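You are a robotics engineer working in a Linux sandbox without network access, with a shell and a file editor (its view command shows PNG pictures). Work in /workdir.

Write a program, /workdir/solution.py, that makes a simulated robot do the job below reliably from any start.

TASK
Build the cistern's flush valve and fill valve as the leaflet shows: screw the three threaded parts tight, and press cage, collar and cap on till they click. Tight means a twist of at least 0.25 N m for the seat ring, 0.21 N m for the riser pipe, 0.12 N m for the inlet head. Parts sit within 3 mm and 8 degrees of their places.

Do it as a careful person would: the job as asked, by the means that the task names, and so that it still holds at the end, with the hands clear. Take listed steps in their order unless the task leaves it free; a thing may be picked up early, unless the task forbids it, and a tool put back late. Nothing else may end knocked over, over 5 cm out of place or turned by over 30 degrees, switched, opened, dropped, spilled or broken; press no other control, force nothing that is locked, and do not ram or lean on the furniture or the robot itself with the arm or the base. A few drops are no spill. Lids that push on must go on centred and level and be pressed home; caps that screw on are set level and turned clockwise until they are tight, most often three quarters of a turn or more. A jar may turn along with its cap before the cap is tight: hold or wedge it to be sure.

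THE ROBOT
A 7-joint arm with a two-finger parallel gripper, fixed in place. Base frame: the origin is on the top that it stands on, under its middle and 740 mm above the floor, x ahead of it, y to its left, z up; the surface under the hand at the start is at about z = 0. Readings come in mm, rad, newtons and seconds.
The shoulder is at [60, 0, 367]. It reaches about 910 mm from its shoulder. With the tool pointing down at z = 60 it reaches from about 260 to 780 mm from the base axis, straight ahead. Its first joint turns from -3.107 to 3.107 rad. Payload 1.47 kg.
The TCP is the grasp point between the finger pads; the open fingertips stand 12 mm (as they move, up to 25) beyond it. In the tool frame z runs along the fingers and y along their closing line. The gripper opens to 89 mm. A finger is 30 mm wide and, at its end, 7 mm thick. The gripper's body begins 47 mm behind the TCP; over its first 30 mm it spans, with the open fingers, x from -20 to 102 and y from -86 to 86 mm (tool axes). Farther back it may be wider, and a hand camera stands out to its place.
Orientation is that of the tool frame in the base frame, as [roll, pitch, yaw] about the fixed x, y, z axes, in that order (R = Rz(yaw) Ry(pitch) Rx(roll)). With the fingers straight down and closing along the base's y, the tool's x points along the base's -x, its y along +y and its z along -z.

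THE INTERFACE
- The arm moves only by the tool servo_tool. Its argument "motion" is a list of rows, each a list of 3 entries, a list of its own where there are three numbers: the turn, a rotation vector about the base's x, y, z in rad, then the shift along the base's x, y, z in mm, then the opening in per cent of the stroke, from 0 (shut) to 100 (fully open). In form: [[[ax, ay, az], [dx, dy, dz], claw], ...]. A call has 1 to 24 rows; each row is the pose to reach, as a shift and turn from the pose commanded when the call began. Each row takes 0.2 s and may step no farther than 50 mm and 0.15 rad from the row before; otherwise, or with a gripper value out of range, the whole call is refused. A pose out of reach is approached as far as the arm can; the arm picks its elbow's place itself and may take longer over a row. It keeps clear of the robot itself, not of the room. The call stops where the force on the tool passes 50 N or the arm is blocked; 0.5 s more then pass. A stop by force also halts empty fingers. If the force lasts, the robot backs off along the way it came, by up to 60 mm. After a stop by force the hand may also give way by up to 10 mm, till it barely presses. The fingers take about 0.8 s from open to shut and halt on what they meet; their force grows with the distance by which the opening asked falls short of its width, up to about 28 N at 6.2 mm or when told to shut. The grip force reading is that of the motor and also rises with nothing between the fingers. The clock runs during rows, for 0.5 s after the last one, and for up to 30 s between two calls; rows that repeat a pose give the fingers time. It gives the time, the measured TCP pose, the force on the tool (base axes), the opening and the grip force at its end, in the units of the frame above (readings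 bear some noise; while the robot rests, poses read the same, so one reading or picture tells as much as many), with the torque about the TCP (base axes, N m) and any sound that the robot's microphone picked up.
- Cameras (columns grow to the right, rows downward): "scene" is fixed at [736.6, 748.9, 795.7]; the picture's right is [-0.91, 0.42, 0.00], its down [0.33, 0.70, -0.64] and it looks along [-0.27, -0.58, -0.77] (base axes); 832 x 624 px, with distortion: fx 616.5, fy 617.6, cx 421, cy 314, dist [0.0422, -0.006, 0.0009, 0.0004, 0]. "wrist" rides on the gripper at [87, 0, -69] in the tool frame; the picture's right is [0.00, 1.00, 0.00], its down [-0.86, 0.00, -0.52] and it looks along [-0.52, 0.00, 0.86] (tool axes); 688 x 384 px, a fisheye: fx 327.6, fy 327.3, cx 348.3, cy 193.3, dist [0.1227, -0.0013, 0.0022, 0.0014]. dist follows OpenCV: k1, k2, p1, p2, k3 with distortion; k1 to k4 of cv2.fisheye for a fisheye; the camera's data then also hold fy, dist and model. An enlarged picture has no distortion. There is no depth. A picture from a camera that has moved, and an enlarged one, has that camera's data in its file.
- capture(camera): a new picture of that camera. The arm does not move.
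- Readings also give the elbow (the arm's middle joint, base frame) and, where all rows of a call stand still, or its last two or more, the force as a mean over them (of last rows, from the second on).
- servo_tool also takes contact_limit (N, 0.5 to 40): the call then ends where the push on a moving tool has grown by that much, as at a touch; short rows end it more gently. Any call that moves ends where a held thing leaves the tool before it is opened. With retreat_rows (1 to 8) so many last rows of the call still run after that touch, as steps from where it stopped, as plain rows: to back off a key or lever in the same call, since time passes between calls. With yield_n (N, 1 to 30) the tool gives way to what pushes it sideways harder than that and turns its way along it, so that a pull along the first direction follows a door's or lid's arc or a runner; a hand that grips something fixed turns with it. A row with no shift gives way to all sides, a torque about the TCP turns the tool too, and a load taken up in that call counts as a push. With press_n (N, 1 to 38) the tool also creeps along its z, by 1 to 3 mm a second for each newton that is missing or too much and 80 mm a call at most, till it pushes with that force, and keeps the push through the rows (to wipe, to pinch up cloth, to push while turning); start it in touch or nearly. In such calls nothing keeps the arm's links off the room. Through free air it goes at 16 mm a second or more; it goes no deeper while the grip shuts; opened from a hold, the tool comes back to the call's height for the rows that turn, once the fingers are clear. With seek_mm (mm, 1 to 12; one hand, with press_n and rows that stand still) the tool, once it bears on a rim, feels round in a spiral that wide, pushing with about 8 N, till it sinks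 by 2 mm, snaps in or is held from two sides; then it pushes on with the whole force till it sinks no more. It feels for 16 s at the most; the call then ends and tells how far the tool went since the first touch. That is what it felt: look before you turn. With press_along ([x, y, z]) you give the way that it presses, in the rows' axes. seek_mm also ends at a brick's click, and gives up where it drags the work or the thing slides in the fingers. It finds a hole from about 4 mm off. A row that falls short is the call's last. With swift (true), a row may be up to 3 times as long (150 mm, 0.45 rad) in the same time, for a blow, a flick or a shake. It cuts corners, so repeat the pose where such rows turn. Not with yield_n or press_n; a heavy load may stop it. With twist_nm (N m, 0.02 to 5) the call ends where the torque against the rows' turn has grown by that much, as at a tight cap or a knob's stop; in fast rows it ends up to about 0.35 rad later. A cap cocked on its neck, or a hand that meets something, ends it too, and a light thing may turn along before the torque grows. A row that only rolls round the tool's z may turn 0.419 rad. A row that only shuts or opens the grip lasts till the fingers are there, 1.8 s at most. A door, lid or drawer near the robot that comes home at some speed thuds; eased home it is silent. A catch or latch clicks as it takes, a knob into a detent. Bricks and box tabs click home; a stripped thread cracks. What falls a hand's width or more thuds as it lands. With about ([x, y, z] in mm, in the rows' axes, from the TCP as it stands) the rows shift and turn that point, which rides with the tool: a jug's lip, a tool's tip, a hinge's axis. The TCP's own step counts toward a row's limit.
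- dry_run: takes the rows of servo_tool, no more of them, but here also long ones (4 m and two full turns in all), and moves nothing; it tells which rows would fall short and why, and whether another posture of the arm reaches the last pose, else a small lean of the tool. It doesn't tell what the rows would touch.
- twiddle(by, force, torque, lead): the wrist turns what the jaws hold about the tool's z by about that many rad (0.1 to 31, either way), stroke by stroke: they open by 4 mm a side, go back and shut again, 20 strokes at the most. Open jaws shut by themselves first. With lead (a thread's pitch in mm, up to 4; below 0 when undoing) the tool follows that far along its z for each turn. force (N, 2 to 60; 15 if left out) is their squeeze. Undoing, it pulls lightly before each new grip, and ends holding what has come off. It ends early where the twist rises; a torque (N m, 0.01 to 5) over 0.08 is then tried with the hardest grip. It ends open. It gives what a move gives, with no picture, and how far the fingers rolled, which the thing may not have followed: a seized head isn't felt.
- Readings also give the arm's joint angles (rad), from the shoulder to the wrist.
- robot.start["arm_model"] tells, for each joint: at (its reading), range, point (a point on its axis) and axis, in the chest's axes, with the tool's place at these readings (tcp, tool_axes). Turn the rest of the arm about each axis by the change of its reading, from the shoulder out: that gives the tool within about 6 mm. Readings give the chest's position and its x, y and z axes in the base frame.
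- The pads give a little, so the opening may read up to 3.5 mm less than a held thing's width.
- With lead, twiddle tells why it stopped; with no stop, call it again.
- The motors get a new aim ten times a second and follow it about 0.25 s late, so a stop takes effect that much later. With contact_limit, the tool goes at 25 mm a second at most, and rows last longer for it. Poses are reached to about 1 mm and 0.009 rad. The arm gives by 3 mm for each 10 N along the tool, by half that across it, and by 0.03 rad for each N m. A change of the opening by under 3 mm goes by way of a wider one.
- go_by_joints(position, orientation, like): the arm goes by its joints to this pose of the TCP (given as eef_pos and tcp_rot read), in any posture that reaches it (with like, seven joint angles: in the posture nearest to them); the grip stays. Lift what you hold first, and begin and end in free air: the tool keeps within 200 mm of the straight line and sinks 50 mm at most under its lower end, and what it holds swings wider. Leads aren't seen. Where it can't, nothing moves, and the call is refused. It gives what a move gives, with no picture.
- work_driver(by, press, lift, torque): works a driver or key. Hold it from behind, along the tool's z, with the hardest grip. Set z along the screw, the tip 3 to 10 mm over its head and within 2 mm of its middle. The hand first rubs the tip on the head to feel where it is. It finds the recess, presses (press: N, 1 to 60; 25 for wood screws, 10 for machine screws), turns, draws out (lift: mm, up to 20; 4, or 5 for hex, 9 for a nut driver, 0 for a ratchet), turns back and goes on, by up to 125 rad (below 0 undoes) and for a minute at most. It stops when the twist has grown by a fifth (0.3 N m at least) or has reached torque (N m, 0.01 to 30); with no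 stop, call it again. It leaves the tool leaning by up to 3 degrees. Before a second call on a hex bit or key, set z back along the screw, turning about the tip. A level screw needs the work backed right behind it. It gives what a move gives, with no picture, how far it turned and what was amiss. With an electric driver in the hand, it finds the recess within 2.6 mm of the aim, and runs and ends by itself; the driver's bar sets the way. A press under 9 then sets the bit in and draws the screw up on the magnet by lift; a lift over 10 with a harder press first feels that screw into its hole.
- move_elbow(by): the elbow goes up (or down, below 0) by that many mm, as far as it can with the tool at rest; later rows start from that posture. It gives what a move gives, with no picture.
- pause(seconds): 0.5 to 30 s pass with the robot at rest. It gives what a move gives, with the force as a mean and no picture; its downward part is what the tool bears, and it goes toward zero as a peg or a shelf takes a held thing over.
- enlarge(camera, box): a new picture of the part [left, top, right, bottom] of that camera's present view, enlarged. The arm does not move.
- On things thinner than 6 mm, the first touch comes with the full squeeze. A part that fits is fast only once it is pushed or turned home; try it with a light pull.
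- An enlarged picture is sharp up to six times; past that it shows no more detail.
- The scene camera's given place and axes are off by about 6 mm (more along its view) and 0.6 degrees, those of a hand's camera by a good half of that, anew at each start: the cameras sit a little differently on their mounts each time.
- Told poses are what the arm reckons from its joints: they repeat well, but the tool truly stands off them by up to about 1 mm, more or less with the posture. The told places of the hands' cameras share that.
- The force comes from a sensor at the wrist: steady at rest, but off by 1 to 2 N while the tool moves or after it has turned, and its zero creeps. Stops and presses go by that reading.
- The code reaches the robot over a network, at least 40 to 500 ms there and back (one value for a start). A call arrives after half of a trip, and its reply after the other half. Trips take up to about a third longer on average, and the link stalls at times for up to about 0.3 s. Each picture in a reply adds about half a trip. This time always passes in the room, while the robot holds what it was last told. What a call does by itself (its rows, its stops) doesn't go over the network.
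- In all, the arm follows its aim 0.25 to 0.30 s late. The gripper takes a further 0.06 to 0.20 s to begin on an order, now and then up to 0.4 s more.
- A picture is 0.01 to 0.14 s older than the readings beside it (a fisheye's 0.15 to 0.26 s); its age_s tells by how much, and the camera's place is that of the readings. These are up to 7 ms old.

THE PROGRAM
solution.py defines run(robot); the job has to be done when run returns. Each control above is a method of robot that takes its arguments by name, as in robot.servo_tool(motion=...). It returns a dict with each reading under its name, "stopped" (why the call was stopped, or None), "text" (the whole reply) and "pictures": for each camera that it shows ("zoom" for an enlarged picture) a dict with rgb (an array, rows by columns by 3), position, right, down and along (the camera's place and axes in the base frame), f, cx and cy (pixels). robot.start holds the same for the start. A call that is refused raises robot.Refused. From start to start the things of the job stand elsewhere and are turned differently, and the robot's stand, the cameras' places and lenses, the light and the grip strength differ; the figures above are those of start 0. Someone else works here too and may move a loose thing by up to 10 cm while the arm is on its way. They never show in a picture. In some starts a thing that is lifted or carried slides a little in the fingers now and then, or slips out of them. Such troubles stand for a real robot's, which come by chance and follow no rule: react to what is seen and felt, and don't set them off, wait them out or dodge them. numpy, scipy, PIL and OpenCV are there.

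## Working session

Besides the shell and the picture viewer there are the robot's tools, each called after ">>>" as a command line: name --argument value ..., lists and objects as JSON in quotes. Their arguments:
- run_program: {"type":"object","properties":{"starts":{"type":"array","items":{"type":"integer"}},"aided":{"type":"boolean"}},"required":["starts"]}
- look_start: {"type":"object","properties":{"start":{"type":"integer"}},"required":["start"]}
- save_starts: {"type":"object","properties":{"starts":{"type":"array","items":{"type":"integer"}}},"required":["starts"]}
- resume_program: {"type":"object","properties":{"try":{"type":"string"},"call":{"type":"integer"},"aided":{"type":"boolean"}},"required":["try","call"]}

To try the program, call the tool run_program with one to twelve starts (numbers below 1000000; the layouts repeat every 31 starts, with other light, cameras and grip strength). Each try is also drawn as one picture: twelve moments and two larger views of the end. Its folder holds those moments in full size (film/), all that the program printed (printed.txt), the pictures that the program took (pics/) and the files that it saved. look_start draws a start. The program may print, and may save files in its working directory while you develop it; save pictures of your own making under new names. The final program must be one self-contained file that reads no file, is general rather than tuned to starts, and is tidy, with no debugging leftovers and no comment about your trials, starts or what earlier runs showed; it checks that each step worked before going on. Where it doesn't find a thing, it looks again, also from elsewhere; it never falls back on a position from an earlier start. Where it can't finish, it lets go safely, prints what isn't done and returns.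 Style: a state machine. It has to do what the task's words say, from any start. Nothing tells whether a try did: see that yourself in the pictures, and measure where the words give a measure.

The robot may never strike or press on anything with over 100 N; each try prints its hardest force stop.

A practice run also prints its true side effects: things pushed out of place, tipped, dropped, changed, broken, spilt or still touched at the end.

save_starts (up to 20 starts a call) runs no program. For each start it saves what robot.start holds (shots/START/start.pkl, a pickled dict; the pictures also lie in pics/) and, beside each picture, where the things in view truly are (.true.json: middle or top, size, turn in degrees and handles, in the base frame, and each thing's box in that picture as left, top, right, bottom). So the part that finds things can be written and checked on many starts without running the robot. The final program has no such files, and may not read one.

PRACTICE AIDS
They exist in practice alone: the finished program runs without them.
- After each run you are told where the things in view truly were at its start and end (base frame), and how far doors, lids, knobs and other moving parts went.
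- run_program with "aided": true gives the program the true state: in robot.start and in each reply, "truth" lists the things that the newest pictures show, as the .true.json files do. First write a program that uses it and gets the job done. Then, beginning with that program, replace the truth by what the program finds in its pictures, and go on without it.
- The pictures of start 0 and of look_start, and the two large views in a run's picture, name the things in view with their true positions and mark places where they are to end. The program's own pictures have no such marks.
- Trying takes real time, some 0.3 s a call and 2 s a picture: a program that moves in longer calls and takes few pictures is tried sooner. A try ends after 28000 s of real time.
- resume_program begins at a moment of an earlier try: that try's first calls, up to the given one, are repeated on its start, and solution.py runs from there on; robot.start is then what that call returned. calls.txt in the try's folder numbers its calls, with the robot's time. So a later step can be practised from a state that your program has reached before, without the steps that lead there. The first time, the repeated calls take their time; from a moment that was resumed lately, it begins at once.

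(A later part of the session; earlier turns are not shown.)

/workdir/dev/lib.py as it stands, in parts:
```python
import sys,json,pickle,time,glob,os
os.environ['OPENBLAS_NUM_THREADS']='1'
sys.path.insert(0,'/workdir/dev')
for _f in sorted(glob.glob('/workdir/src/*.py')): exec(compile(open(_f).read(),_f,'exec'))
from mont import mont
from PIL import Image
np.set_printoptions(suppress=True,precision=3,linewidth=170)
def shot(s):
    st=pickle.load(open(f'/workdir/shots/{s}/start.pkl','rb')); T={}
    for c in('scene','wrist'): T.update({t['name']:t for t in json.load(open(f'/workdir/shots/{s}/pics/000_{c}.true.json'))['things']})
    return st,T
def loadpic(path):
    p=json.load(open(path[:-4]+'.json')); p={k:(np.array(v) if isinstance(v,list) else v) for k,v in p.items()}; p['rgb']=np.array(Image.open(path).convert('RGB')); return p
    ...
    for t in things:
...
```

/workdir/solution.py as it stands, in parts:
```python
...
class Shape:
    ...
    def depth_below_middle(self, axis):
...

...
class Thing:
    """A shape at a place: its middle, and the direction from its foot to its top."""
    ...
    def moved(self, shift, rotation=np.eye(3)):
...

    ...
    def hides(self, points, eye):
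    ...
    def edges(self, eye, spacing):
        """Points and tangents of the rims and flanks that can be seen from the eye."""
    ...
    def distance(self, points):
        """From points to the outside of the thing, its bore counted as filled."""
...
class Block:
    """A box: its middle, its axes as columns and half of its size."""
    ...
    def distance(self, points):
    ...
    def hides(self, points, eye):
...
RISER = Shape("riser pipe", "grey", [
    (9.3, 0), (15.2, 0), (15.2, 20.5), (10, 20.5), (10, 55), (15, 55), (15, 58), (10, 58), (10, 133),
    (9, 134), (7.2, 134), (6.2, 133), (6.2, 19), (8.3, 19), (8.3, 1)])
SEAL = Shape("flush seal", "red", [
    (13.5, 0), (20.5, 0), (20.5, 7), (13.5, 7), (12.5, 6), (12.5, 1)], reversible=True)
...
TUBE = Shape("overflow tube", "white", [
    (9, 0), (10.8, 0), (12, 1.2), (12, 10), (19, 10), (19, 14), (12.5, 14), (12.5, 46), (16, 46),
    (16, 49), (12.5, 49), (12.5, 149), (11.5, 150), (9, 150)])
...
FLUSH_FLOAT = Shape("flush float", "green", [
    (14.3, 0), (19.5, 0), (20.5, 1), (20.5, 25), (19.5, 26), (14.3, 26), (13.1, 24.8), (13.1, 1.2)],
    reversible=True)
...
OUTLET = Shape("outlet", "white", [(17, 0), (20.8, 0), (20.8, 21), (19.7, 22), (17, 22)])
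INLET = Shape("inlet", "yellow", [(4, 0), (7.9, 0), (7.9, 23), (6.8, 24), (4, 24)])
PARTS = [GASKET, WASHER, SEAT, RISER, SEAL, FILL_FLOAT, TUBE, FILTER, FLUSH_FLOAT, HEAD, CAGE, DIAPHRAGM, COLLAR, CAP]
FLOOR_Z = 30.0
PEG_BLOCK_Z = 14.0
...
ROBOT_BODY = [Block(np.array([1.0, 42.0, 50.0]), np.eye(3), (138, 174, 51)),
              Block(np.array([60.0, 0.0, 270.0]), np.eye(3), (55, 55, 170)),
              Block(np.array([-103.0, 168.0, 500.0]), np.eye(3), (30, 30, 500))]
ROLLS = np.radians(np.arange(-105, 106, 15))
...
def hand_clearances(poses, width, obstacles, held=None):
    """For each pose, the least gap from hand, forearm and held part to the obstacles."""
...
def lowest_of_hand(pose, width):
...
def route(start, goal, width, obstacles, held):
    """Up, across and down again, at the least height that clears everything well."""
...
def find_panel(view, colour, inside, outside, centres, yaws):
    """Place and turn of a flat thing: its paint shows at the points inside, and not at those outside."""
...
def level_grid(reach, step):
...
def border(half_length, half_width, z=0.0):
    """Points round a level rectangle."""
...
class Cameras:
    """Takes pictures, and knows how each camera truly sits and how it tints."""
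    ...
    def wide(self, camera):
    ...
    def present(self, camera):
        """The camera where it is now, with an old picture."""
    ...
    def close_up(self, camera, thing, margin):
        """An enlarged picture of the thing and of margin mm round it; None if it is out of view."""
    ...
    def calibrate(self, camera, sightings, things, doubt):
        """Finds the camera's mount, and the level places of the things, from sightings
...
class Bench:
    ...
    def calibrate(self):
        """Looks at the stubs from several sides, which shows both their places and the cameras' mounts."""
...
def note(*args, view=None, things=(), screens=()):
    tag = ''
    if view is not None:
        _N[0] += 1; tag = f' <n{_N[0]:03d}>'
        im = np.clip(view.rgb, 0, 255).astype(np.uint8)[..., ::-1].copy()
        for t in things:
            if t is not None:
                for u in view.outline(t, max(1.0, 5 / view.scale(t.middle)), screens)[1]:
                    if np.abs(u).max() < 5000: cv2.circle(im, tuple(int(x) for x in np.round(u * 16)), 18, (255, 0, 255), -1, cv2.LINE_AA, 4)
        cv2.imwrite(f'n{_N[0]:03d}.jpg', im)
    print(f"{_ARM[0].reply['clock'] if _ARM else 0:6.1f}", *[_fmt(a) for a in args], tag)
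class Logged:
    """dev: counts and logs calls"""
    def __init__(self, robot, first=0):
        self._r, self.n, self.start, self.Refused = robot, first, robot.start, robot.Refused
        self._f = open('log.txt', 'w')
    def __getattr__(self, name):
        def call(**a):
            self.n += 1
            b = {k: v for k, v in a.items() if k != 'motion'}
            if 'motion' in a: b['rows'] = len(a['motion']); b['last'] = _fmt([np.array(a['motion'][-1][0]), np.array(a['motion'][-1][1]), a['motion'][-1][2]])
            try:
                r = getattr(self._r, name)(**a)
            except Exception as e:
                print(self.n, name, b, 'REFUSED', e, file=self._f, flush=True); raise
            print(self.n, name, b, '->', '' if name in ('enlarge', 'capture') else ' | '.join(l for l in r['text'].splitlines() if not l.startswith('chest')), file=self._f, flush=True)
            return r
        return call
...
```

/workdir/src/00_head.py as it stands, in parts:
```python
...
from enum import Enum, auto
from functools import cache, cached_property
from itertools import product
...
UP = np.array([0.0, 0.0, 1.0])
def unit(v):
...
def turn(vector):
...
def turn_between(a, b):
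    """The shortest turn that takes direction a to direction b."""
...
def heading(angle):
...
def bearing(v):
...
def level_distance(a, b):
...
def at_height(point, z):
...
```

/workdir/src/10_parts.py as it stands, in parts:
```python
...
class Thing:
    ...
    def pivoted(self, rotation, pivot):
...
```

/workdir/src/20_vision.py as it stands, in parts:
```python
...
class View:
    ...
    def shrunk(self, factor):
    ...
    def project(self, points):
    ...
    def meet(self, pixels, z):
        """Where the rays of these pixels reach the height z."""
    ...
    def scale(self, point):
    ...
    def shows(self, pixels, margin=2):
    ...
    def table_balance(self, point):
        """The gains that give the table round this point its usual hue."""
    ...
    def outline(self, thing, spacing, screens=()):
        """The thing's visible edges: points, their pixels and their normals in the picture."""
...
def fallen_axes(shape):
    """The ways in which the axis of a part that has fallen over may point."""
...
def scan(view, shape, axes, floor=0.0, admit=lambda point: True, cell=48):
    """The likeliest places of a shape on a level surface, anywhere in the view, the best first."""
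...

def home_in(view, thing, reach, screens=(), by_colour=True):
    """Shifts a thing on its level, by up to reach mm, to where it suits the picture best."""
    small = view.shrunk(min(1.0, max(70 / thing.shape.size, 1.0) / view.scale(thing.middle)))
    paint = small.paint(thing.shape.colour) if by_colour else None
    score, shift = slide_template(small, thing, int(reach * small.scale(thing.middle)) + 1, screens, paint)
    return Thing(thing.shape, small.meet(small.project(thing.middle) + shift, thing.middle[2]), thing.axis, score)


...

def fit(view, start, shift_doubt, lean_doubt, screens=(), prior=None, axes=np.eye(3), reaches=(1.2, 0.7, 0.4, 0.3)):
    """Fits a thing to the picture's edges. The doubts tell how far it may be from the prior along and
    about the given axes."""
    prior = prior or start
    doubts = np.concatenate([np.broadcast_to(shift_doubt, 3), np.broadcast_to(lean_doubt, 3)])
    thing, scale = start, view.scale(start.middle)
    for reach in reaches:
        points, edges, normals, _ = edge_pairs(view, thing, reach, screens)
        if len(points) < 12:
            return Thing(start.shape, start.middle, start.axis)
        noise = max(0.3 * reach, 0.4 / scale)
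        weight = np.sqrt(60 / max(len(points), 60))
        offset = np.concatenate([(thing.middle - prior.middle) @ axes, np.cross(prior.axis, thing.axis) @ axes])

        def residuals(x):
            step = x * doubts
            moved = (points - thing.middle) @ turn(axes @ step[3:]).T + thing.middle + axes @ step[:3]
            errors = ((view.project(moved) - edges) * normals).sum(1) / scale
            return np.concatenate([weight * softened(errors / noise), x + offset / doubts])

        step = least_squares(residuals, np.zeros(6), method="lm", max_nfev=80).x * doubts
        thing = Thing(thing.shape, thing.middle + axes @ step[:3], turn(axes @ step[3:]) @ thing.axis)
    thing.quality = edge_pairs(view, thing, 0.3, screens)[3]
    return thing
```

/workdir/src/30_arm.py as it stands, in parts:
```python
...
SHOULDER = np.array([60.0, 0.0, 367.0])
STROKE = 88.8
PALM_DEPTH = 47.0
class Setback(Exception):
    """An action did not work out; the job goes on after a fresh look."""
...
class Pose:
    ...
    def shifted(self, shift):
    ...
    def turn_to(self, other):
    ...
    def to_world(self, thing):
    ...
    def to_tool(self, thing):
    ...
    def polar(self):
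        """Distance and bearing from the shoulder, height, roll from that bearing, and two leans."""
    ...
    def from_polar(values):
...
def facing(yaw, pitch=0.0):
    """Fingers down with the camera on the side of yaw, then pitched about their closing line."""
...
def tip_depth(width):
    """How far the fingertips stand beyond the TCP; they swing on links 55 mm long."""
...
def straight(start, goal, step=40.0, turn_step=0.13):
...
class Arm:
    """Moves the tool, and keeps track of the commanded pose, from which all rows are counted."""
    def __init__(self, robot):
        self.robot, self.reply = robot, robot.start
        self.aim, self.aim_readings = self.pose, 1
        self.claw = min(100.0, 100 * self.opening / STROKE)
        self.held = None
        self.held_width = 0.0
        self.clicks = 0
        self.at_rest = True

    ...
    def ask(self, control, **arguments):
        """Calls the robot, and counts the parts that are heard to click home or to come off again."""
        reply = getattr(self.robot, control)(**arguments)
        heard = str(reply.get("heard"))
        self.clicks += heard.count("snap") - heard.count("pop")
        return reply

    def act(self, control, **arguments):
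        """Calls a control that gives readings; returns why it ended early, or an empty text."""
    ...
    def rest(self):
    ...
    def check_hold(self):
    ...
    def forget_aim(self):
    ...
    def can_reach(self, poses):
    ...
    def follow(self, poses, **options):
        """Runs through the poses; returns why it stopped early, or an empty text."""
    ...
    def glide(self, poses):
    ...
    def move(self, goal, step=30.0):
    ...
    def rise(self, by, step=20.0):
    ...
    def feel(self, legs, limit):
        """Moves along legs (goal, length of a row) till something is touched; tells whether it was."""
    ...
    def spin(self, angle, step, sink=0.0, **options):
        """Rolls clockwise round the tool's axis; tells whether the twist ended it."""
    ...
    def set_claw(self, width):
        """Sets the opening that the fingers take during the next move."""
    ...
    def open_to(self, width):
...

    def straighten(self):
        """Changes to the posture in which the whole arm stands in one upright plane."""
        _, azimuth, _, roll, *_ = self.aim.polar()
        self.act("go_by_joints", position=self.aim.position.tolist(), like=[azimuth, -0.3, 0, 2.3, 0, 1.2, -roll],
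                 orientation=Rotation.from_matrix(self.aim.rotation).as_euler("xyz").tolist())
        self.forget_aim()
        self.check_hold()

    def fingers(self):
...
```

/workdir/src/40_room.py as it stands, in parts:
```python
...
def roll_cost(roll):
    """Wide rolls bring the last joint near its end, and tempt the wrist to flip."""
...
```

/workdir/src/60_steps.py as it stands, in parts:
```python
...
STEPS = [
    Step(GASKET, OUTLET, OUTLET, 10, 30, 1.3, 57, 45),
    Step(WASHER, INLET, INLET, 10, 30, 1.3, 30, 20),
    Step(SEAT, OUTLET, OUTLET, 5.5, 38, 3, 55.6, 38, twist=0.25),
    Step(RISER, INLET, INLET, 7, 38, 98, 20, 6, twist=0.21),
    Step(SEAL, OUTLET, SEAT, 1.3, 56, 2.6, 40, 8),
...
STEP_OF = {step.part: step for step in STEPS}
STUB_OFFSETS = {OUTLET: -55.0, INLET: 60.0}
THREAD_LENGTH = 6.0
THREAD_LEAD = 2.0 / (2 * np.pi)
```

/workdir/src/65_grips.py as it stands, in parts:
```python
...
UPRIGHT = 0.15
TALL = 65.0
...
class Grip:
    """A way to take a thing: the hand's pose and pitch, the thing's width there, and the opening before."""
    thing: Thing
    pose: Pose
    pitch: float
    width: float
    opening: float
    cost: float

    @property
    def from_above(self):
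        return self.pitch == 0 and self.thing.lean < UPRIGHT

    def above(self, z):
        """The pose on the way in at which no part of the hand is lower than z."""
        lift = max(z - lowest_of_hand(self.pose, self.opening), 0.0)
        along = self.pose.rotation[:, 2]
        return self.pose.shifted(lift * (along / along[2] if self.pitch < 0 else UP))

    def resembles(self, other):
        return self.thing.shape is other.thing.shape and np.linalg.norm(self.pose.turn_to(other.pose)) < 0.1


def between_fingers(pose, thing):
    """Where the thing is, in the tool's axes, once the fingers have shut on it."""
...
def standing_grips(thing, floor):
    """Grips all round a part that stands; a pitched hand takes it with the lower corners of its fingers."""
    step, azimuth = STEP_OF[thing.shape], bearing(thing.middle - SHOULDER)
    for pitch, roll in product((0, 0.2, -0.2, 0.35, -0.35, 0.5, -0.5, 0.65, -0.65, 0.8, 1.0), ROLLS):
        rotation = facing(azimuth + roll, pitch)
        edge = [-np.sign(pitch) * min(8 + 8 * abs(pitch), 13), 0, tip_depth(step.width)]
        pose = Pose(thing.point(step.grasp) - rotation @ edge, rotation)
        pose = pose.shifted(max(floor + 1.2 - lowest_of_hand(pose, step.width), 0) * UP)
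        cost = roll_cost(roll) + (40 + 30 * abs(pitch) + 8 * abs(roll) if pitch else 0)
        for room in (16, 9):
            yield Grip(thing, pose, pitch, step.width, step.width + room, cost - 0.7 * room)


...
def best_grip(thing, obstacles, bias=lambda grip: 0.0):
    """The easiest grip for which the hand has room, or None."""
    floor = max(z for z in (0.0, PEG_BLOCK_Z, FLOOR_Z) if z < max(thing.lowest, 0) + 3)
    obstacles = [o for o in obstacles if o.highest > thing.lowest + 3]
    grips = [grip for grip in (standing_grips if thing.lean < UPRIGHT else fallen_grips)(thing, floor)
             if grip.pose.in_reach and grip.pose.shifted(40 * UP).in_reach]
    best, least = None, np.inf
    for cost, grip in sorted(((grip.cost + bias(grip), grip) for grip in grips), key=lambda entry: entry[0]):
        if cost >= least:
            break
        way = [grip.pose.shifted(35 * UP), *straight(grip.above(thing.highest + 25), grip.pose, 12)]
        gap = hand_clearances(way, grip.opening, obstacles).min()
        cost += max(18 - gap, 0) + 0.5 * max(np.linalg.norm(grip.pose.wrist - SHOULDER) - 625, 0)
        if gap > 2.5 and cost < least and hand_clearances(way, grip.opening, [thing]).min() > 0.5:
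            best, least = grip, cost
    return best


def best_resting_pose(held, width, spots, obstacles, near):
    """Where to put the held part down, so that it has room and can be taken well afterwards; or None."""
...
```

```bash
cd /workdir && python3 - <<'EOF'
import re
p='src/30_arm.py'; s=open(p).read()
s=s.replace("        self.clicks = 0\n","        self.heard = Counter()\n")
s=s.replace('''        """Calls the robot, and counts the parts that are heard to click home or to come off again."""
        reply = getattr(self.robot, control)(**arguments)
        heard = str(reply.get("heard"))
        self.clicks += heard.count("snap") - heard.count("pop")
''','''        """Calls the robot, and counts the parts that are heard to snap home or to pop off again."""
        reply = getattr(self.robot, control)(**arguments)
        self.heard.update({sound: str(reply.get("heard")).count(sound) for sound in ("snap", "pop")})
''')
s=s.replace('''    def straighten(self):''','''    def raise_elbow(self):
        self.act("move_elbow", by=200)
        self.forget_aim()
        self.check_hold()

    def straighten(self):''')
s=s.replace('''        _, azimuth, _, roll, *_ = self.aim.polar()
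''','''        _, azimuth, _, roll, *_ = self.aim.polar().tolist()
''')
open(p,'w').write(s)

p='src/65_grips.py'; s=open(p).read()
s=s.replace('''    """A way to take a thing: the hand's pose and pitch, the thing's width there, and the opening before."""
    thing: Thing
    pose: Pose
    pitch: float
    width: float
    opening: float
    cost: float

    @property
    def from_above(self):
        return self.pitch == 0 and self.thing.lean < UPRIGHT
''','''    """A way to take a thing: the hand's pose, the thing's width there, and the opening before."""
    thing: Thing
    pose: Pose
    width: float
    opening: float
    cost: float = 0.0

    @property
    def pitch(self):
        return np.arcsin(self.pose.rotation[2, 0])

    @property
    def from_above(self):
        return abs(self.pitch) < UPRIGHT and self.thing.lean < UPRIGHT

    @property
    def hover(self):
        return self.above(max(self.thing.highest + 25, 48))
''')
s=s.replace("if self.pitch < 0 else UP","if self.pitch < -UPRIGHT else UP")
s=s.replace("Grip(thing, pose, pitch, ","Grip(thing, pose, ")
s=s.replace("straight(grip.above(thing.highest + 25), grip.pose, 12)","straight(grip.hover, grip.pose, 12)")
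open(p,'w').write(s)

p='src/20_vision.py'; s=open(p).read()
s=s.replace('''def home_in(view, thing, reach, screens=(), by_colour=True):
    """Shifts a thing on its level, by up to reach mm, to where it suits the picture best."""
    small = view.shrunk(min(1.0, max(70 / thing.shape.size, 1.0) / view.scale(thing.middle)))
''','''def home_in(view, thing, reach, screens=(), by_colour=True):
    """Shifts a thing on its level, by up to reach mm, to where it suits the picture best."""
    small = view.shrunk(min(1.0, max(70 / thing.shape.size, 1.0) / view.scale(thing.middle)))
''')
s=s.replace('''def fit(view, start, shift_doubt, lean_doubt, screens=(), prior=None, axes=np.eye(3), reaches=(1.2, 0.7, 0.4, 0.3)):
    """Fits a thing to the picture's edges. The doubts tell how far it may be from the prior along and
    about the given axes."""
    prior = prior or start
''','''def fit(view, start, shift_doubt, lean_doubt, screens=(), axes=np.eye(3)):
    """Fits a thing to the picture's edges. The doubts tell how far it may be from the start along and
    about the given axes."""
''')
s=s.replace("for reach in reaches:","for reach in (2.0, 1.2, 0.7, 0.4, 0.3):").replace("prior.middle","start.middle").replace("prior.axis","start.axis")
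open(p,'w').write(s)
EOF
cat > src/70_bench.py <<'EOF'
# ---------------------------------------------------------------------------------------- what is where

MEDDLING = 100.0
ANY_TALL_PART = Block(np.array([0.0, 0.0, 75.0]), np.eye(3), (1200, 1200, 75))


class Bench:
    """Remembers the places of the things, and takes the hand safely among them."""

    def __init__(self, arm):
        self.arm = arm
        self.loose, self.mounted, self.last_seen = {}, {}, {}
        self.base = None
        self.leaflet, self.peg_block = [], []
        self.table_points = []

    @property
    def missing(self):
        held = self.arm.held and self.arm.held.shape
        return [s for s in PARTS if s not in self.loose and s not in self.mounted and s is not held]

    @property
    def stubs(self):
        return [self.mounted[shape] for shape in STUB_OFFSETS]

    def valve(self, stub):
        """The stub and the parts on it."""
        return [t for s, t in self.mounted.items() if s is stub or s in STEP_OF and STEP_OF[s].stub is stub]

    def obstacles(self, but=()):
        known = [*self.loose.values(), *self.mounted.values(), *ROBOT_BODY, *self.leaflet, *self.peg_block, self.base]
        return [obstacle for obstacle in known if obstacle and obstacle not in but]

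    def zones(self):
        """The room that loose things would take up if someone had moved them."""
        zones = [Block(at_height(t.middle, t.highest / 2), np.eye(3), (MEDDLING + 30, MEDDLING + 30, t.highest / 2))
                 for t in self.loose.values()]
        return zones + [ANY_TALL_PART] * any(shape.height > TALL for shape in self.missing)

    def place_base(self, stubs):
        self.mounted.update({stub.shape: stub for stub in stubs})
        along = unit(at_height(stubs[1].middle - stubs[0].middle, 0))
        middle = at_height(stubs[0].middle - STUB_OFFSETS[OUTLET] * along, FLOOR_Z / 2)
        self.base = Block(middle, turn(bearing(along) * UP), (115, 53, FLOOR_Z / 2))

    def floors_near(self, thing):
        """The heights of the surfaces on which a part near this place may rest."""
        if thing.shape is RISER and thing.lean < UPRIGHT:
            return [PEG_BLOCK_Z, 0.0]
        blocks = [self.base] + self.peg_block[:1]
        return [0.0] + [block.highest for block in blocks if block.distance(thing.middle) < 45]

    def free_spots(self):
        """Places in easy reach that lie between things on the table, and so are on it too."""
        corners = np.array(self.table_points + [self.base.middle, self.leaflet[0].middle], np.float32)
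        hull = cv2.convexHull(corners[:, :2].copy())
        return np.array([spot for spot in at_height(SHOULDER, 0) + level_grid(620, 20)
                         if 280 < level_distance(spot, SHOULDER) < 620
                         and cv2.pointPolygonTest(hull, spot[:2].tolist(), False) > 0
                         and min(level_distance(spot, stub.middle) for stub in self.stubs) > ELBOW_ROOM + 15])

    def route_to(self, goal):
        arm = self.arm
        width = max(arm.opening, arm.claw * STROKE / 100)
        return route(arm.aim, goal, width, self.obstacles(), self.zones(), arm.held)

    def travel(self, goal):
        """Goes to a pose; first mends the arm's posture where it has become twisted."""
        arm = self.arm
        if 0.6 < arm.forearm_twist < 1.9:
            arm.raise_elbow()
        way = self.route_to(goal)
        if arm.forearm_twist > 1.9 or len(way) > 5 and not arm.can_reach(way):
            distance, azimuth, z, roll, *_ = arm.aim.polar()
            note("straighten", arm.reply["joint angles"], arm.aim.polar(), goal.polar())
            arm.follow(self.route_to(Pose.from_polar([np.clip(distance, 300, 520), azimuth, max(z, 390), roll, 0, 0])))
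            if arm.aim.position[2] > 330:
                arm.straighten()
            way = self.route_to(goal)
        arm.glide(way)

    def outlook(self, point, height, rolls=ROLLS, aside=0.0):
        """A free pose, at this height or over it, with the point under the hand or so far from the camera's side."""
        azimuth, obstacles = bearing(point - SHOULDER), self.obstacles()
        poses, costs = [], []
        for lift, roll in product((0, 60, 120), rolls):
            wish = at_height(point + aside * heading(azimuth + roll), height + lift)
            values = Pose(wish, facing(azimuth + roll)).polar()
            values[0], values[3] = np.clip(values[0], 220, 610), np.clip(values[3], ROLLS[0], ROLLS[-1])
            poses.append(Pose.from_polar(values))
            off = np.abs((poses[-1].position - wish) @ poses[-1].rotation)
            costs.append(2 * off[0] + 0.7 * off[1] + lift + 15 * abs(values[3] - self.arm.roll))
        return poses[np.argmin(costs - 20 * np.minimum(hand_clearances(poses, STROKE, obstacles), 30))]


EOF
cat > src/75_lookout.py <<'EOF'
GOOD_FIT = 0.47
SURE_FIT = 0.6
LEAFLET_SLOPE = turn([np.radians(62), 0.0, 0.0])
SEARCH_PLACES = ((250, 0), (0, -120), (-300, 0), (450, -150), (0, 120), (-550, -150), (250, -300), (-250, -350),
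                 (400, 200), (-400, 200))


def is_vivid(shape):
    """Whether the shape's colour can be told in an enlarged picture, which is exposed on its own."""
    return shape.colour not in ("white", "grey")


def by_quality(thing):
    return thing.quality


class Lookout:
    """Finds and measures the things, and tells the bench their places."""

    def __init__(self, bench):
        self.bench, self.arm, self.cameras = bench, bench.arm, Cameras(bench.arm)
        self.sightings = []

    # The base, the leaflet and the cameras

    def spot_base(self, camera):
        """Looks for the pale base with its two stubs; tells whether it was seen."""
        view, known = self.cameras.wide(camera), self.bench.base
        centres = at_height(known.middle, 0) + level_grid(84, 14) if known else at_height(SHOULDER, 0) + level_grid(700, 14)
        centres = centres[view.shows(view.project(centres))]
        if not len(centres):
            return False
        view.balance = view.table_balance(centres.mean(0) if known else view.meet(view.centre, 0))
        inside = np.vstack([border(106, 44, FLOOR_Z), border(85, 25, FLOOR_Z)])
        score, middle, yaw = find_panel(view, "white", inside, border(135, 75, 20), centres, np.arange(18) * np.pi / 18)
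        ways = [[home_in(view, Thing.standing(shape, middle + way * offset * heading(yaw), FLOOR_Z), 20)
                 for shape, offset in STUB_OFFSETS.items()] for way in (1, -1)]
        stubs = max(ways, key=lambda pair: pair[0].quality + pair[1].quality)
        note("base", camera, score, [[s.quality for s in w] for w in ways])
        if score < 0.55 or min(stub.quality for stub in stubs) < 0.12:
            return False
        self.cameras.balances[camera] = view.balance
        self.bench.place_base(stubs)
        return True

    def spot_leaflet(self):
        def on_sheet(points):
            return points @ LEAFLET_SLOPE.T + 132 * UP

        base = self.bench.base
        _, middle, yaw = find_panel(
            self.cameras.present("scene"), "white", on_sheet(np.vstack([border(203, 141), border(170, 110)])),
            on_sheet(border(218, 156)), at_height(base.middle + 300 * base.axes[:, 1], 0) + level_grid(200, 14),
            bearing(base.axes[:, 0]) + np.arange(-6, 7) / 10)
        note("leaflet", _, middle + 27 * heading(yaw + np.pi / 2), np.degrees(yaw))
        self.bench.leaflet = [Block(middle + 132 * UP, turn(yaw * UP) @ LEAFLET_SLOPE, (222, 158, 10)),
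                              Block(middle + 125 * UP + 80 * heading(yaw + np.pi / 2), turn(yaw * UP), (222, 50, 125))]

    def spot_peg_block(self, camera, riser):
        """The riser stands on the middle one of the block's three pegs."""
        foot, known = at_height(riser.middle, 0), self.bench.peg_block
        if known and level_distance(known[0].middle, foot) < 20:
            yaw = bearing(known[0].axes[:, 0])
        else:
            yaw = find_panel(self.cameras.present(camera), "wood", border(76, 18, PEG_BLOCK_Z), border(100, 42, 7),
                             foot[None], np.arange(36) * np.pi / 36)[2]
            note("peg block", foot, np.degrees(yaw))
        self.bench.peg_block = [Block(foot + 7 * UP, turn(yaw * UP), (87, 28, 7))] + [
            Block(foot + 20 * UP + side * 58 * heading(yaw), turn(yaw * UP), (half, half, 20))
            for side, half in ((-1, 13), (0, 7), (1, 13))]

    def sight_stubs(self, camera):
        sightings = []
        for index, stub in enumerate(self.bench.stubs):
            view = self.cameras.close_up(camera, stub, 14)
            if view:
                screens = self.arm.fingers()
                seen = fit(view, home_in(view, stub, 14, screens, False), 4.0, 0.004, screens)
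                note("stub", camera, stub.shape.name, seen.top, seen.quality, view=view, things=[seen])
                if seen.quality > GOOD_FIT:
                    sightings.append((view, index, view.project(seen.middle), np.linalg.norm(seen.middle - view.eye)))
        return sightings

    def calibrate_from(self, point, roll, height, aside):
        """One more look at the stubs, which betters both their places and the hand camera's mount."""
        bench = self.bench
        bench.travel(bench.outlook(point, height, roll + np.radians([0, -15, 15, -30, 30]), aside))
        if self.sightings or self.spot_base("wrist"):
            self.sightings += self.sight_stubs("wrist")
        if self.sightings:
            bench.place_base(self.cameras.calibrate("wrist", self.sightings, bench.stubs, 20.0))

    def calibrate_from_high(self):
        bench, side = self.bench, np.copysign(1, self.arm.roll)
        self.spot_leaflet()
        from_scene = self.sight_stubs("scene")
        self.sightings = []
        for roll, height, aside in ((2.0, 340, 70), (0.0, 205, 20), (-2.0, 205, 0)):
            self.calibrate_from(bench.base.middle, side * roll, height, aside)
        if min(sum(sighting[1] == index for sighting in self.sightings) for index in (0, 1)) < 2:
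            raise Setback("the stubs of the base were not seen well enough")
        self.stand_back()
        if len(from_scene) < 2:
            from_scene = self.sight_stubs_anew_from_scene() or from_scene
        self.cameras.calibrate("scene", from_scene, bench.stubs, 0.01)
        self.spot_leaflet()

    def sight_stubs_anew_from_scene(self):
        stubs = self.bench.stubs
        sightings = self.sight_stubs("scene") if self.spot_base("scene") else []
        self.bench.place_base(stubs)
        return sightings

    def calibrate_from_near(self):
        side = np.copysign(1, self.arm.roll)
        for stub, roll in zip(self.bench.stubs, (1.3, -1.3)):
            self.calibrate_from(stub.middle, side * roll, 105, 0)

    def stand_back(self):
        """Takes the hand high up, to where it hides least of the work from the scene camera."""
        scene, base, roll = self.cameras.present("scene"), self.bench.base, np.clip(self.arm.roll, -1.5, 1.5)
        work = scene.project(base.middle + np.outer(np.arange(-600, 601, 100), base.axes[:, 0]))
        poses = [Pose.from_polar([280, bearing(base.middle - SHOULDER) + swing, 430, roll, 0, 0])
                 for swing in (0, -0.4, 0.4, -0.8)]
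        self.bench.travel(max(poses, key=lambda pose: min(
            np.linalg.norm(work - scene.project(pose.position), axis=1).min(), 170)))

    # The loose parts

    def measure(self, view, rough):
        """The best fit of a loose part near a rough place."""
        shape, screens = rough.shape, self.arm.fingers()
        standing = abs(rough.axis[2]) > np.cos(UPRIGHT)
        if standing:
            axes, doubts = [UP] if shape.reversible else [UP, -UP], ((3.0, 3.0, 0.5), 0.002)
        else:
            ends = [rough.axis] if shape.reversible else [rough.axis, rough.axis * [-1, -1, 1]]
            axes = [turn(k * UP * 3 / max(shape.height, 25)) @ end for end in ends for k in range(-2, 3)]
            doubts = 3.0, 0.08
        best = Thing(shape, rough.middle, rough.axis)
        for floor in self.bench.floors_near(rough):
            guesses = [Thing(shape, view.meet(view.project(rough.middle), floor + shape.depth_below_middle(axis)), axis)
                       for axis in axes]
            for guess in sorted((home_in(view, g, 20, screens, is_vivid(shape)) for g in guesses), key=by_quality)[-2:]:
                seen = fit(view, guess, *doubts, screens)
                if standing:
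                    seen.middle, seen.axis = at_height(seen.middle, guess.middle[2]), guess.axis
                best = max(best, seen, key=by_quality)
        return best.moved(max(-best.lowest, 0) * UP)

    def identify(self, camera, rough):
        """Looks closely at a likely place, and notes the part of that colour which fits it best."""
        bench, view = self.bench, self.cameras.close_up(camera, rough, 16)
        if not view:
            return
        alike = [s for s in (*bench.loose, *bench.missing)
                 if s.colour == rough.shape.colour and abs(np.log(s.size / rough.shape.size)) < 0.5]
        fits = [self.measure(view, Thing(shape, rough.middle, rough.axis)) for shape in alike]
        best = max(fits, key=by_quality)
        note("identify", camera, rough.shape.name, rough.quality, [(t.shape.name, t.quality) for t in fits], best.middle, best.axis, view=view, things=[best])
        if best.quality > max(GOOD_FIT, bench.loose[best.shape].quality if best.shape in bench.loose else 0):
            bench.loose[best.shape] = best
            bench.table_points.append(best.middle)
            if best.shape is RISER and best.lean < UPRIGHT and best.lowest > PEG_BLOCK_Z / 2:
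                self.spot_peg_block(camera, best)

    def look_for(self, camera, view, shape, axes, floor, near=None):
        """Searches a view for one part, anywhere on the table or where it may have been moved from near."""
        bench, before = self.bench, self.bench.loose.get(shape)

        def admit(point):
            return (90 < level_distance(point, SHOULDER) < 930 and ROBOT_BODY[0].distance(at_height(point, 50)) > -20
                    and (near is None or level_distance(point, near) < MEDDLING + 50)
                    and not bench.leaflet[0].hides(point[None] + 45 * UP, view.eye)[0])

        def covers(other, pixel):
            spine = view.project(np.linspace(other.foot, other.top, 9))
            return np.linalg.norm(spine - pixel, axis=1).min() < 0.5 * other.shape.radius * view.scale(other.middle)

        others = [t for t in (*bench.loose.values(), *bench.mounted.values())
                  if t.shape is not shape and t.shape.colour == shape.colour]
        found = [t for t in scan(view, shape, axes, floor, admit)
                 if t.quality > 0.2 and not any(covers(other, view.project(t.middle)) for other in others)]
        for rough in found[:3]:
            if bench.loose.get(shape) is before:
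                self.identify(camera, rough)

    def look_round(self, cameras, wanted):
        """Searches for the missing parts, first standing and then fallen; tells whether the wanted ones are known."""
        views = {}
        for fallen, camera in product((False, True), cameras):
            if camera not in views:
                views[camera] = self.cameras.wide(camera)
            for shape in self.bench.missing:
                floor = PEG_BLOCK_Z if shape is RISER and not fallen else 0.0
                self.look_for(camera, views[camera], shape, fallen_axes(shape) if fallen else [UP], floor)
            if all(shape in self.bench.loose for shape in wanted):
                return True
        return False

    def search(self, wanted):
        """Looks with both cameras, from one place after another; tells whether the wanted parts were found."""
        bench = self.bench

        def found_from_over(place, height):
            bench.travel(bench.outlook(place, height, aside=height / 3))
            return self.look_round(["wrist", "scene"], wanted)

        self.arm.set_claw(STROKE)
        if any(found_from_over(bench.last_seen[shape], 240) for shape in wanted if shape in bench.last_seen):
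            return True
        self.stand_back()
        return self.look_round(["scene"], wanted) or any(
            found_from_over(bench.base.middle + bench.base.axes @ [*place, 0], 330) for place in SEARCH_PLACES)

    def refresh(self, point):
        """Sees whether the loose parts round a point are still where they were."""
        bench, view = self.bench, self.cameras.wide("wrist")
        for known in [t for t in bench.loose.values() if level_distance(t.middle, point) < 2.3 * MEDDLING]:
            seen = home_in(view, known, 12, self.arm.fingers()) if view.shows(view.project(known.middle)) else None
            note("refresh", known.shape.name, seen and (seen.quality, seen.middle - known.middle))
            if seen and seen.quality > 0.35:
                known.middle = seen.middle
            else:
                known.quality = min(known.quality, SURE_FIT)
                self.look_for("wrist", view, known.shape, [known.axis], known.lowest, known.middle)

    def inspect(self, shape):
        """Measures a loose part under the hand, and its neighbours; forgets the part if it has gone."""
        bench = self.bench
        self.refresh(bench.loose[shape].middle)
        known = bench.loose.pop(shape)
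        bench.last_seen[shape] = known.middle
        self.identify("wrist", known)
        if shape not in bench.loose:
            raise Setback(f"the {shape.name} is not where it was")

    # The part in the hand and the parts on the valves

    def likeliest_fit(self, view, expected, others, shift_doubt, lean_doubt, screens, axes=np.eye(3)):
        """Fits a thing from where it is expected, and from those other guesses that suit the picture best."""
        best = fit(view, expected, shift_doubt, lean_doubt, screens, axes)
        if best.quality < 0.8:
            ranked = sorted(others, key=lambda guess: -home_in(view, guess, 1, screens, False).quality)
            rival = max((fit(view, guess, shift_doubt, lean_doubt, screens, axes) for guess in ranked[:5]), key=by_quality)
            if rival.quality > best.quality + 0.04:
                return rival
        return best

    def measure_held(self):
        """Measures the part in the fingers, where it may have slid or tipped; tells whether it was seen."""
        arm = self.arm
        view = self.cameras.close_up("wrist", arm.pose.to_world(arm.held), 12)
        if not view:
            return False
        pose, pads = arm.pose, (tip_depth(arm.opening) - 8) * UP
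        slid = [pose.to_world(arm.held.moved([x, 0, z]).pivoted(turn([0, pitch, 0]), pads))
                for x, z, pitch in product(range(-6, 7, 3), range(-6, 13, 3), (0, -0.06, 0.06, -0.14, 0.14, -0.3, 0.3))]
        seen = pose.to_tool(self.likeliest_fit(view, pose.to_world(arm.held), slid, (2.5, 0.5, 2.5), (0.004, 0.05, 0.004),
                                               arm.fingers(), pose.rotation))
        note("in hand", seen.middle, seen.axis, "moved", seen.middle - arm.held.middle, seen.quality, view=view, things=[pose.to_world(seen)])
        if seen.quality > 0.4:
            arm.held = seen
        return seen.quality > 0.4

    def measure_guide(self, guide):
        """Where the hand camera sees the top of a mounted thing from here."""
        arm, view = self.arm, self.cameras.close_up("wrist", guide, 6)
        if not view:
            return guide.top
        screens = [*arm.fingers(), arm.pose.to_world(arm.held), *(t for t in self.bench.mounted.values() if t is not guide)]
        seen = fit(view, guide, (1, 1, 0.5), 0.02 if guide.shape is TUBE else 0.004, screens)
        note("guide", seen.top - guide.top, seen.axis, seen.quality, view=view, things=[seen], screens=screens)
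        return seen.top if seen.quality > GOOD_FIT else guide.top

    def measure_mounted(self, expected):
        """Looks at a part that has been put on its valve; None if it is not seen there."""
        view = self.cameras.close_up("wrist", expected, 12)
        if not view:
            return None
        step, mounted = STEP_OF[expected.shape], self.bench.mounted
        screens = self.arm.fingers() + [t for t in self.bench.valve(step.stub) if t.shape is not step.part]
        axes = [UP] + [unit(UP + 7 / step.part.height ** 1.5 * heading(k * np.pi / 3)) for k in range(6)]
        stuck = [Thing(step.part, at_height(expected.middle, z + step.part.height / 2), axis)
                 for z in np.arange(step.rest, mounted[step.guide].top[2] + 6, 3) for axis in axes]
        seen = self.likeliest_fit(view, expected, stuck, (1, 1, 3), 0.04, screens)
        coloured = home_in(view, seen, 1, screens, is_vivid(step.part)).quality
        note("mounted", seen.foot - at_height(mounted[step.stub].middle, step.rest), seen.axis, seen.quality, coloured, view=view, things=[seen], screens=screens)
        return seen if seen.quality > GOOD_FIT and coloured > 0.1 else None


EOF
cat > src/80_job.py <<'EOF'
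# ---------------------------------------------------------------------------------------- the job

class State(Enum):
    FIND_BASE = auto()
    SURVEY = auto()
    DECIDE = auto()
    SEARCH = auto()
    MAKE_ROOM = auto()
    PICK = auto()
    SET_DOWN = auto()
    MOUNT = auto()
    SCREW = auto()
    UNSCREW = auto()
    PRESS = auto()
    CHECK = auto()
    RECOVER = auto()
    GIVE_UP = auto()
    FINISH = auto()
    END = auto()


MOST_VISITS = 40
MOST_SETBACKS = 12
PRESSES = (4, 7, 11, 16)
RETRY_OFFSETS = ((0, 0), (0, 0), (1, 0), (-1, 0), (0, 1), (0, -1))


class Job:
    """The state machine: each state is the method of the same name, and returns the next state."""

    def __init__(self, robot):
        self.robot, self.arm = robot, Arm(robot)
        self.bench = Bench(self.arm)
        self.lookout = Lookout(self.bench)
        self.steps = list(STEPS)
        self.calibrated = self.surveyed = self.tight = False
        self.target = None
        self.visits, self.fetches = Counter(), Counter()
        self.failed_grips = []

    @property
    def step(self):
        return self.steps[0]

    def run(self, state=State.DECIDE):
        while state is not State.END:
            self.visits[state] += 1
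            note("=====", state.name, self.steps and self.step.part.name, self.target and self.target.name, job=self, state=state)
            try:
                if self.visits[state] > MOST_VISITS:
                    raise Setback("no headway is being made")
                state = getattr(self, state.name.lower())()
            except (Setback, self.robot.Refused) as trouble:
                print(f"Setback: {trouble}.")
                state = self.after_setback(state)
        for step in self.steps:
            print(f"Not done: the {step.part.name}.")
        if not self.steps:
            print("Both valves are built.")

    def after_setback(self, state):
        if self.visits[State.GIVE_UP]:
            return State.FINISH if state is State.GIVE_UP else State.END
        return State.RECOVER if self.visits[State.RECOVER] < MOST_SETBACKS else State.GIVE_UP

    # Getting to know the table

    def find_base(self):
        self.bench.base = None
        if not (self.lookout.spot_base("scene") or self.lookout.spot_base("wrist")):
            swing = 0.5 * (-1) ** self.visits[State.FIND_BASE] * (self.visits[State.FIND_BASE] // 2 % 3)
            self.bench.travel(Pose.from_polar([380, swing, 430, 1.5, 0, 0]))
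            raise Setback("the base was not seen")
        self.lookout.calibrate_from_high()
        self.calibrated = True
        return State.DECIDE

    def survey(self):
        self.lookout.search(PARTS)
        self.lookout.calibrate_from_near()
        self.surveyed = True
        return State.DECIDE

    def search(self):
        if not self.lookout.search([self.target]):
            if self.visits[State.RECOVER] > 3:
                print(f"The {self.target.name} is nowhere to be seen.")
                return State.GIVE_UP
            raise Setback(f"the {self.target.name} was not found")
        return State.DECIDE

    def decide(self):
        held = self.arm.held
        if not self.surveyed:
            return State.SURVEY if self.calibrated else State.FIND_BASE
        if not self.steps:
            return State.FINISH
        if held:
            ready = held.shape is self.step.part and held.lean > np.pi - UPRIGHT
            return State.MOUNT if ready else State.SET_DOWN
        if self.step.part in self.bench.mounted:
            return State.CHECK
        self.target = next((s for s in self.bench.loose if self.fetches[s] < 3 and self.is_awkward(s)), self.step.part)
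        self.fetches[self.target] += 1
        return State.PICK if self.target in self.bench.loose else State.SEARCH

    def is_awkward(self, shape):
        """Whether a part should first be stood elsewhere: it lies, is hard to reach, or is in the hand's way."""
        thing = self.bench.loose[shape]
        crowds = (shape is not RISER and thing.highest > TALL
                  and any(level_distance(thing.middle, stub.middle) < ELBOW_ROOM for stub in self.bench.stubs))
        if not crowds and thing.lean < UPRIGHT and 230 < level_distance(thing.middle, SHOULDER) < 660:
            return False
        grip = best_grip(thing, self.bench.obstacles([thing]))
        return grip is not None and (crowds or not grip.from_above)

    # Taking and putting down

    def plan_grip(self, earlier=None):
        """The best grip on the target that the arm can reach, or None."""
        def bias(grip):
            return 25 * sum(map(grip.resembles, self.failed_grips)) - 8 * bool(earlier and grip.resembles(earlier))

        thing = self.bench.loose[self.target]
        for _ in range(20):
            grip = best_grip(thing, self.bench.obstacles([thing]), bias)
            note("grip", grip and (grip.pose.polar(), grip.pitch, grip.opening, grip.cost))
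            if not grip or self.arm.forearm_twist > 1.9 or self.arm.can_reach(self.bench.route_to(grip.hover) + [grip.pose]):
                return grip
            self.failed_grips += [grip] * 8
        return None

    def pick(self):
        """Looks at the target from over it till the plan holds, then takes it."""
        bench, grip = self.bench, self.plan_grip()
        if grip:
            zones = [zone for zone in bench.zones() if hand_clearances([grip.hover], grip.opening, [zone])[0] < 0]
            if zones:
                self.arm.set_claw(grip.opening)
                bench.travel(grip.above(max(zone.highest for zone in zones) + 12))
                self.lookout.refresh(grip.thing.middle)
                grip = self.plan_grip(grip)
        for _ in range(5):
            if not grip:
                return State.MAKE_ROOM
            self.arm.set_claw(grip.opening)
            bench.travel(grip.hover)
            self.lookout.inspect(self.target)
            earlier, grip = grip, self.plan_grip(grip)
            if grip and grip.resembles(earlier) and np.linalg.norm(grip.pose.position - earlier.pose.position) < 12:
                self.take(grip)
                return State.DECIDE
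        raise Setback(f"the {self.target.name} does not keep its place")

    def take(self, grip):
        arm, shape = self.arm, grip.thing.shape
        self.failed_grips.append(grip)
        arm.move(grip.above(grip.thing.highest + 9), 10)
        if arm.feel([(grip.pose, 4)], 4) and np.linalg.norm(arm.pose.position - grip.pose.position) > 2.5:
            arm.move(grip.hover, 10)
            raise Setback(f"the fingers met something on their way to the {shape.name}")
        arm.open_to(0)
        note("gripped", arm.opening, grip.width, arm.reply["grasp_force"], arm.reply["ft_force"], arm.pose.position - grip.pose.position)
        if not grip.width - 7 < arm.opening < 2 * shape.radius + 3:
            arm.open_to(grip.opening)
            arm.move(grip.hover, 10)
            raise Setback(f"the fingers did not shut on the {shape.name}")
        self.failed_grips.pop()
        arm.held, arm.held_width = between_fingers(arm.pose, self.bench.loose.pop(shape)), arm.opening
        arm.rise(35, 10)

    def make_room(self):
        """The target cannot be taken: looks at it again, and then moves a neighbour away."""
        bench = self.bench
        self.arm.set_claw(STROKE)
        bench.travel(bench.outlook(bench.loose[self.target].middle, 200, aside=50))
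        self.lookout.inspect(self.target)
        if self.plan_grip():
            return State.PICK
        blocked = bench.loose[self.target]
        for thing in sorted(bench.loose.values(), key=lambda t: blocked.distance(t.middle) - t.highest / 3):
            if thing is not blocked and blocked.distance(thing.middle) < 150 and best_grip(thing, bench.obstacles([thing])):
                self.target = thing.shape
                return State.PICK
        raise Setback(f"the hand cannot get at the {self.target.name}")

    def set_down(self):
        """Puts the held part on a free place, upright if the hand can turn that far."""
        arm, bench = self.arm, self.bench
        self.lookout.measure_held()
        pose = best_resting_pose(arm.held, arm.opening, bench.free_spots(), bench.obstacles(), arm.aim.position)
        if not pose:
            raise Setback(f"there is no place for the {arm.held.shape.name}")
        bench.travel(pose.shifted(35 * UP))
        planned = pose.to_world(arm.held)
        self.lookout.measure_held()
        pose = pose.turned(turn_between(pose.to_world(arm.held).axis, planned.axis), planned.middle)
        pose = pose.shifted(-min(pose.to_world(arm.held).lowest, lowest_of_hand(pose, arm.opening) - 1) * UP)
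        arm.move(pose.shifted(20 * UP), 10)
        arm.feel([(pose.shifted(4 * UP), 3), (pose.shifted(-0.8 * UP), 1)], 3)
        thing = arm.pose.to_world(arm.held)
        note("set down", thing.middle, thing.axis, thing.lowest, arm.reply["ft_force"])
        grip = Grip(thing, arm.aim, arm.opening, arm.opening + 16)
        bench.loose[thing.shape] = thing
        self.let_go(grip.opening)
        arm.move(grip.hover, 10)
        return State.DECIDE

    def let_go(self, opening):
        self.arm.open_to(opening)

    # Putting a part on its valve

    def on_valve(self, step, z):
        return at_height(self.bench.mounted[step.stub].middle, z)

    def roll_gaps(self, step, pose_at, width):
        """For each roll, the hand's gap to all but the valve at which it works; pose_at gives a pose for a yaw."""
        bench, azimuth = self.bench, bearing(self.on_valve(step, 0) - SHOULDER)
        poses = [pose_at(azimuth + roll).shifted(z * UP) for roll in ROLLS for z in (0, 30, 60, 100)]
        return hand_clearances(poses, width, bench.obstacles([bench.base, *bench.valve(step.stub)])).reshape(-1, 4).min(1)

    def roomy_yaw(self, step, pose_at, width, wish):
        """A yaw for work at a valve, near the wished roll where there is room."""
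        merits = np.minimum(self.roll_gaps(step, pose_at, width), 25) - roll_cost(ROLLS) - 4 * np.abs(ROLLS - wish)
        return bearing(self.on_valve(step, 0) - SHOULDER) + ROLLS[merits.argmax()]

    def carrying(self, foot, yaw):
        """The pose that holds the part upright with its foot at this point."""
        held, rotation = self.arm.held, facing(yaw)
        rotation = turn_between(rotation @ held.axis, UP) @ rotation
        return Pose(foot - rotation @ held.foot, rotation)

    def mount(self):
        """Lines the held part up with its guide, both seen in the same look, and lowers it by touch."""
        arm, bench, step = self.arm, self.bench, self.step
        attempt = (self.visits[State.MOUNT] - 1) % len(RETRY_OFFSETS)
        guide, top = bench.mounted[step.guide], max(t.highest for t in bench.valve(step.stub))
        wish = 1.5 if step.twist else (arm.roll, -1.2, 1.2)[attempt % 3]
        yaw = self.roomy_yaw(step, partial(self.carrying, self.on_valve(step, step.rest)), step.width + 12, wish)
        bench.travel(self.carrying(self.on_valve(step, top + 20) - 20 * heading(yaw), yaw))
        if not self.lookout.measure_held() and attempt < 2 or arm.held.lean < np.pi - UPRIGHT:
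            return State.SET_DOWN
        mouth = self.lookout.measure_guide(guide) + [*RETRY_OFFSETS[attempt], 0]
        over = self.carrying(at_height(mouth, top + 5), yaw)
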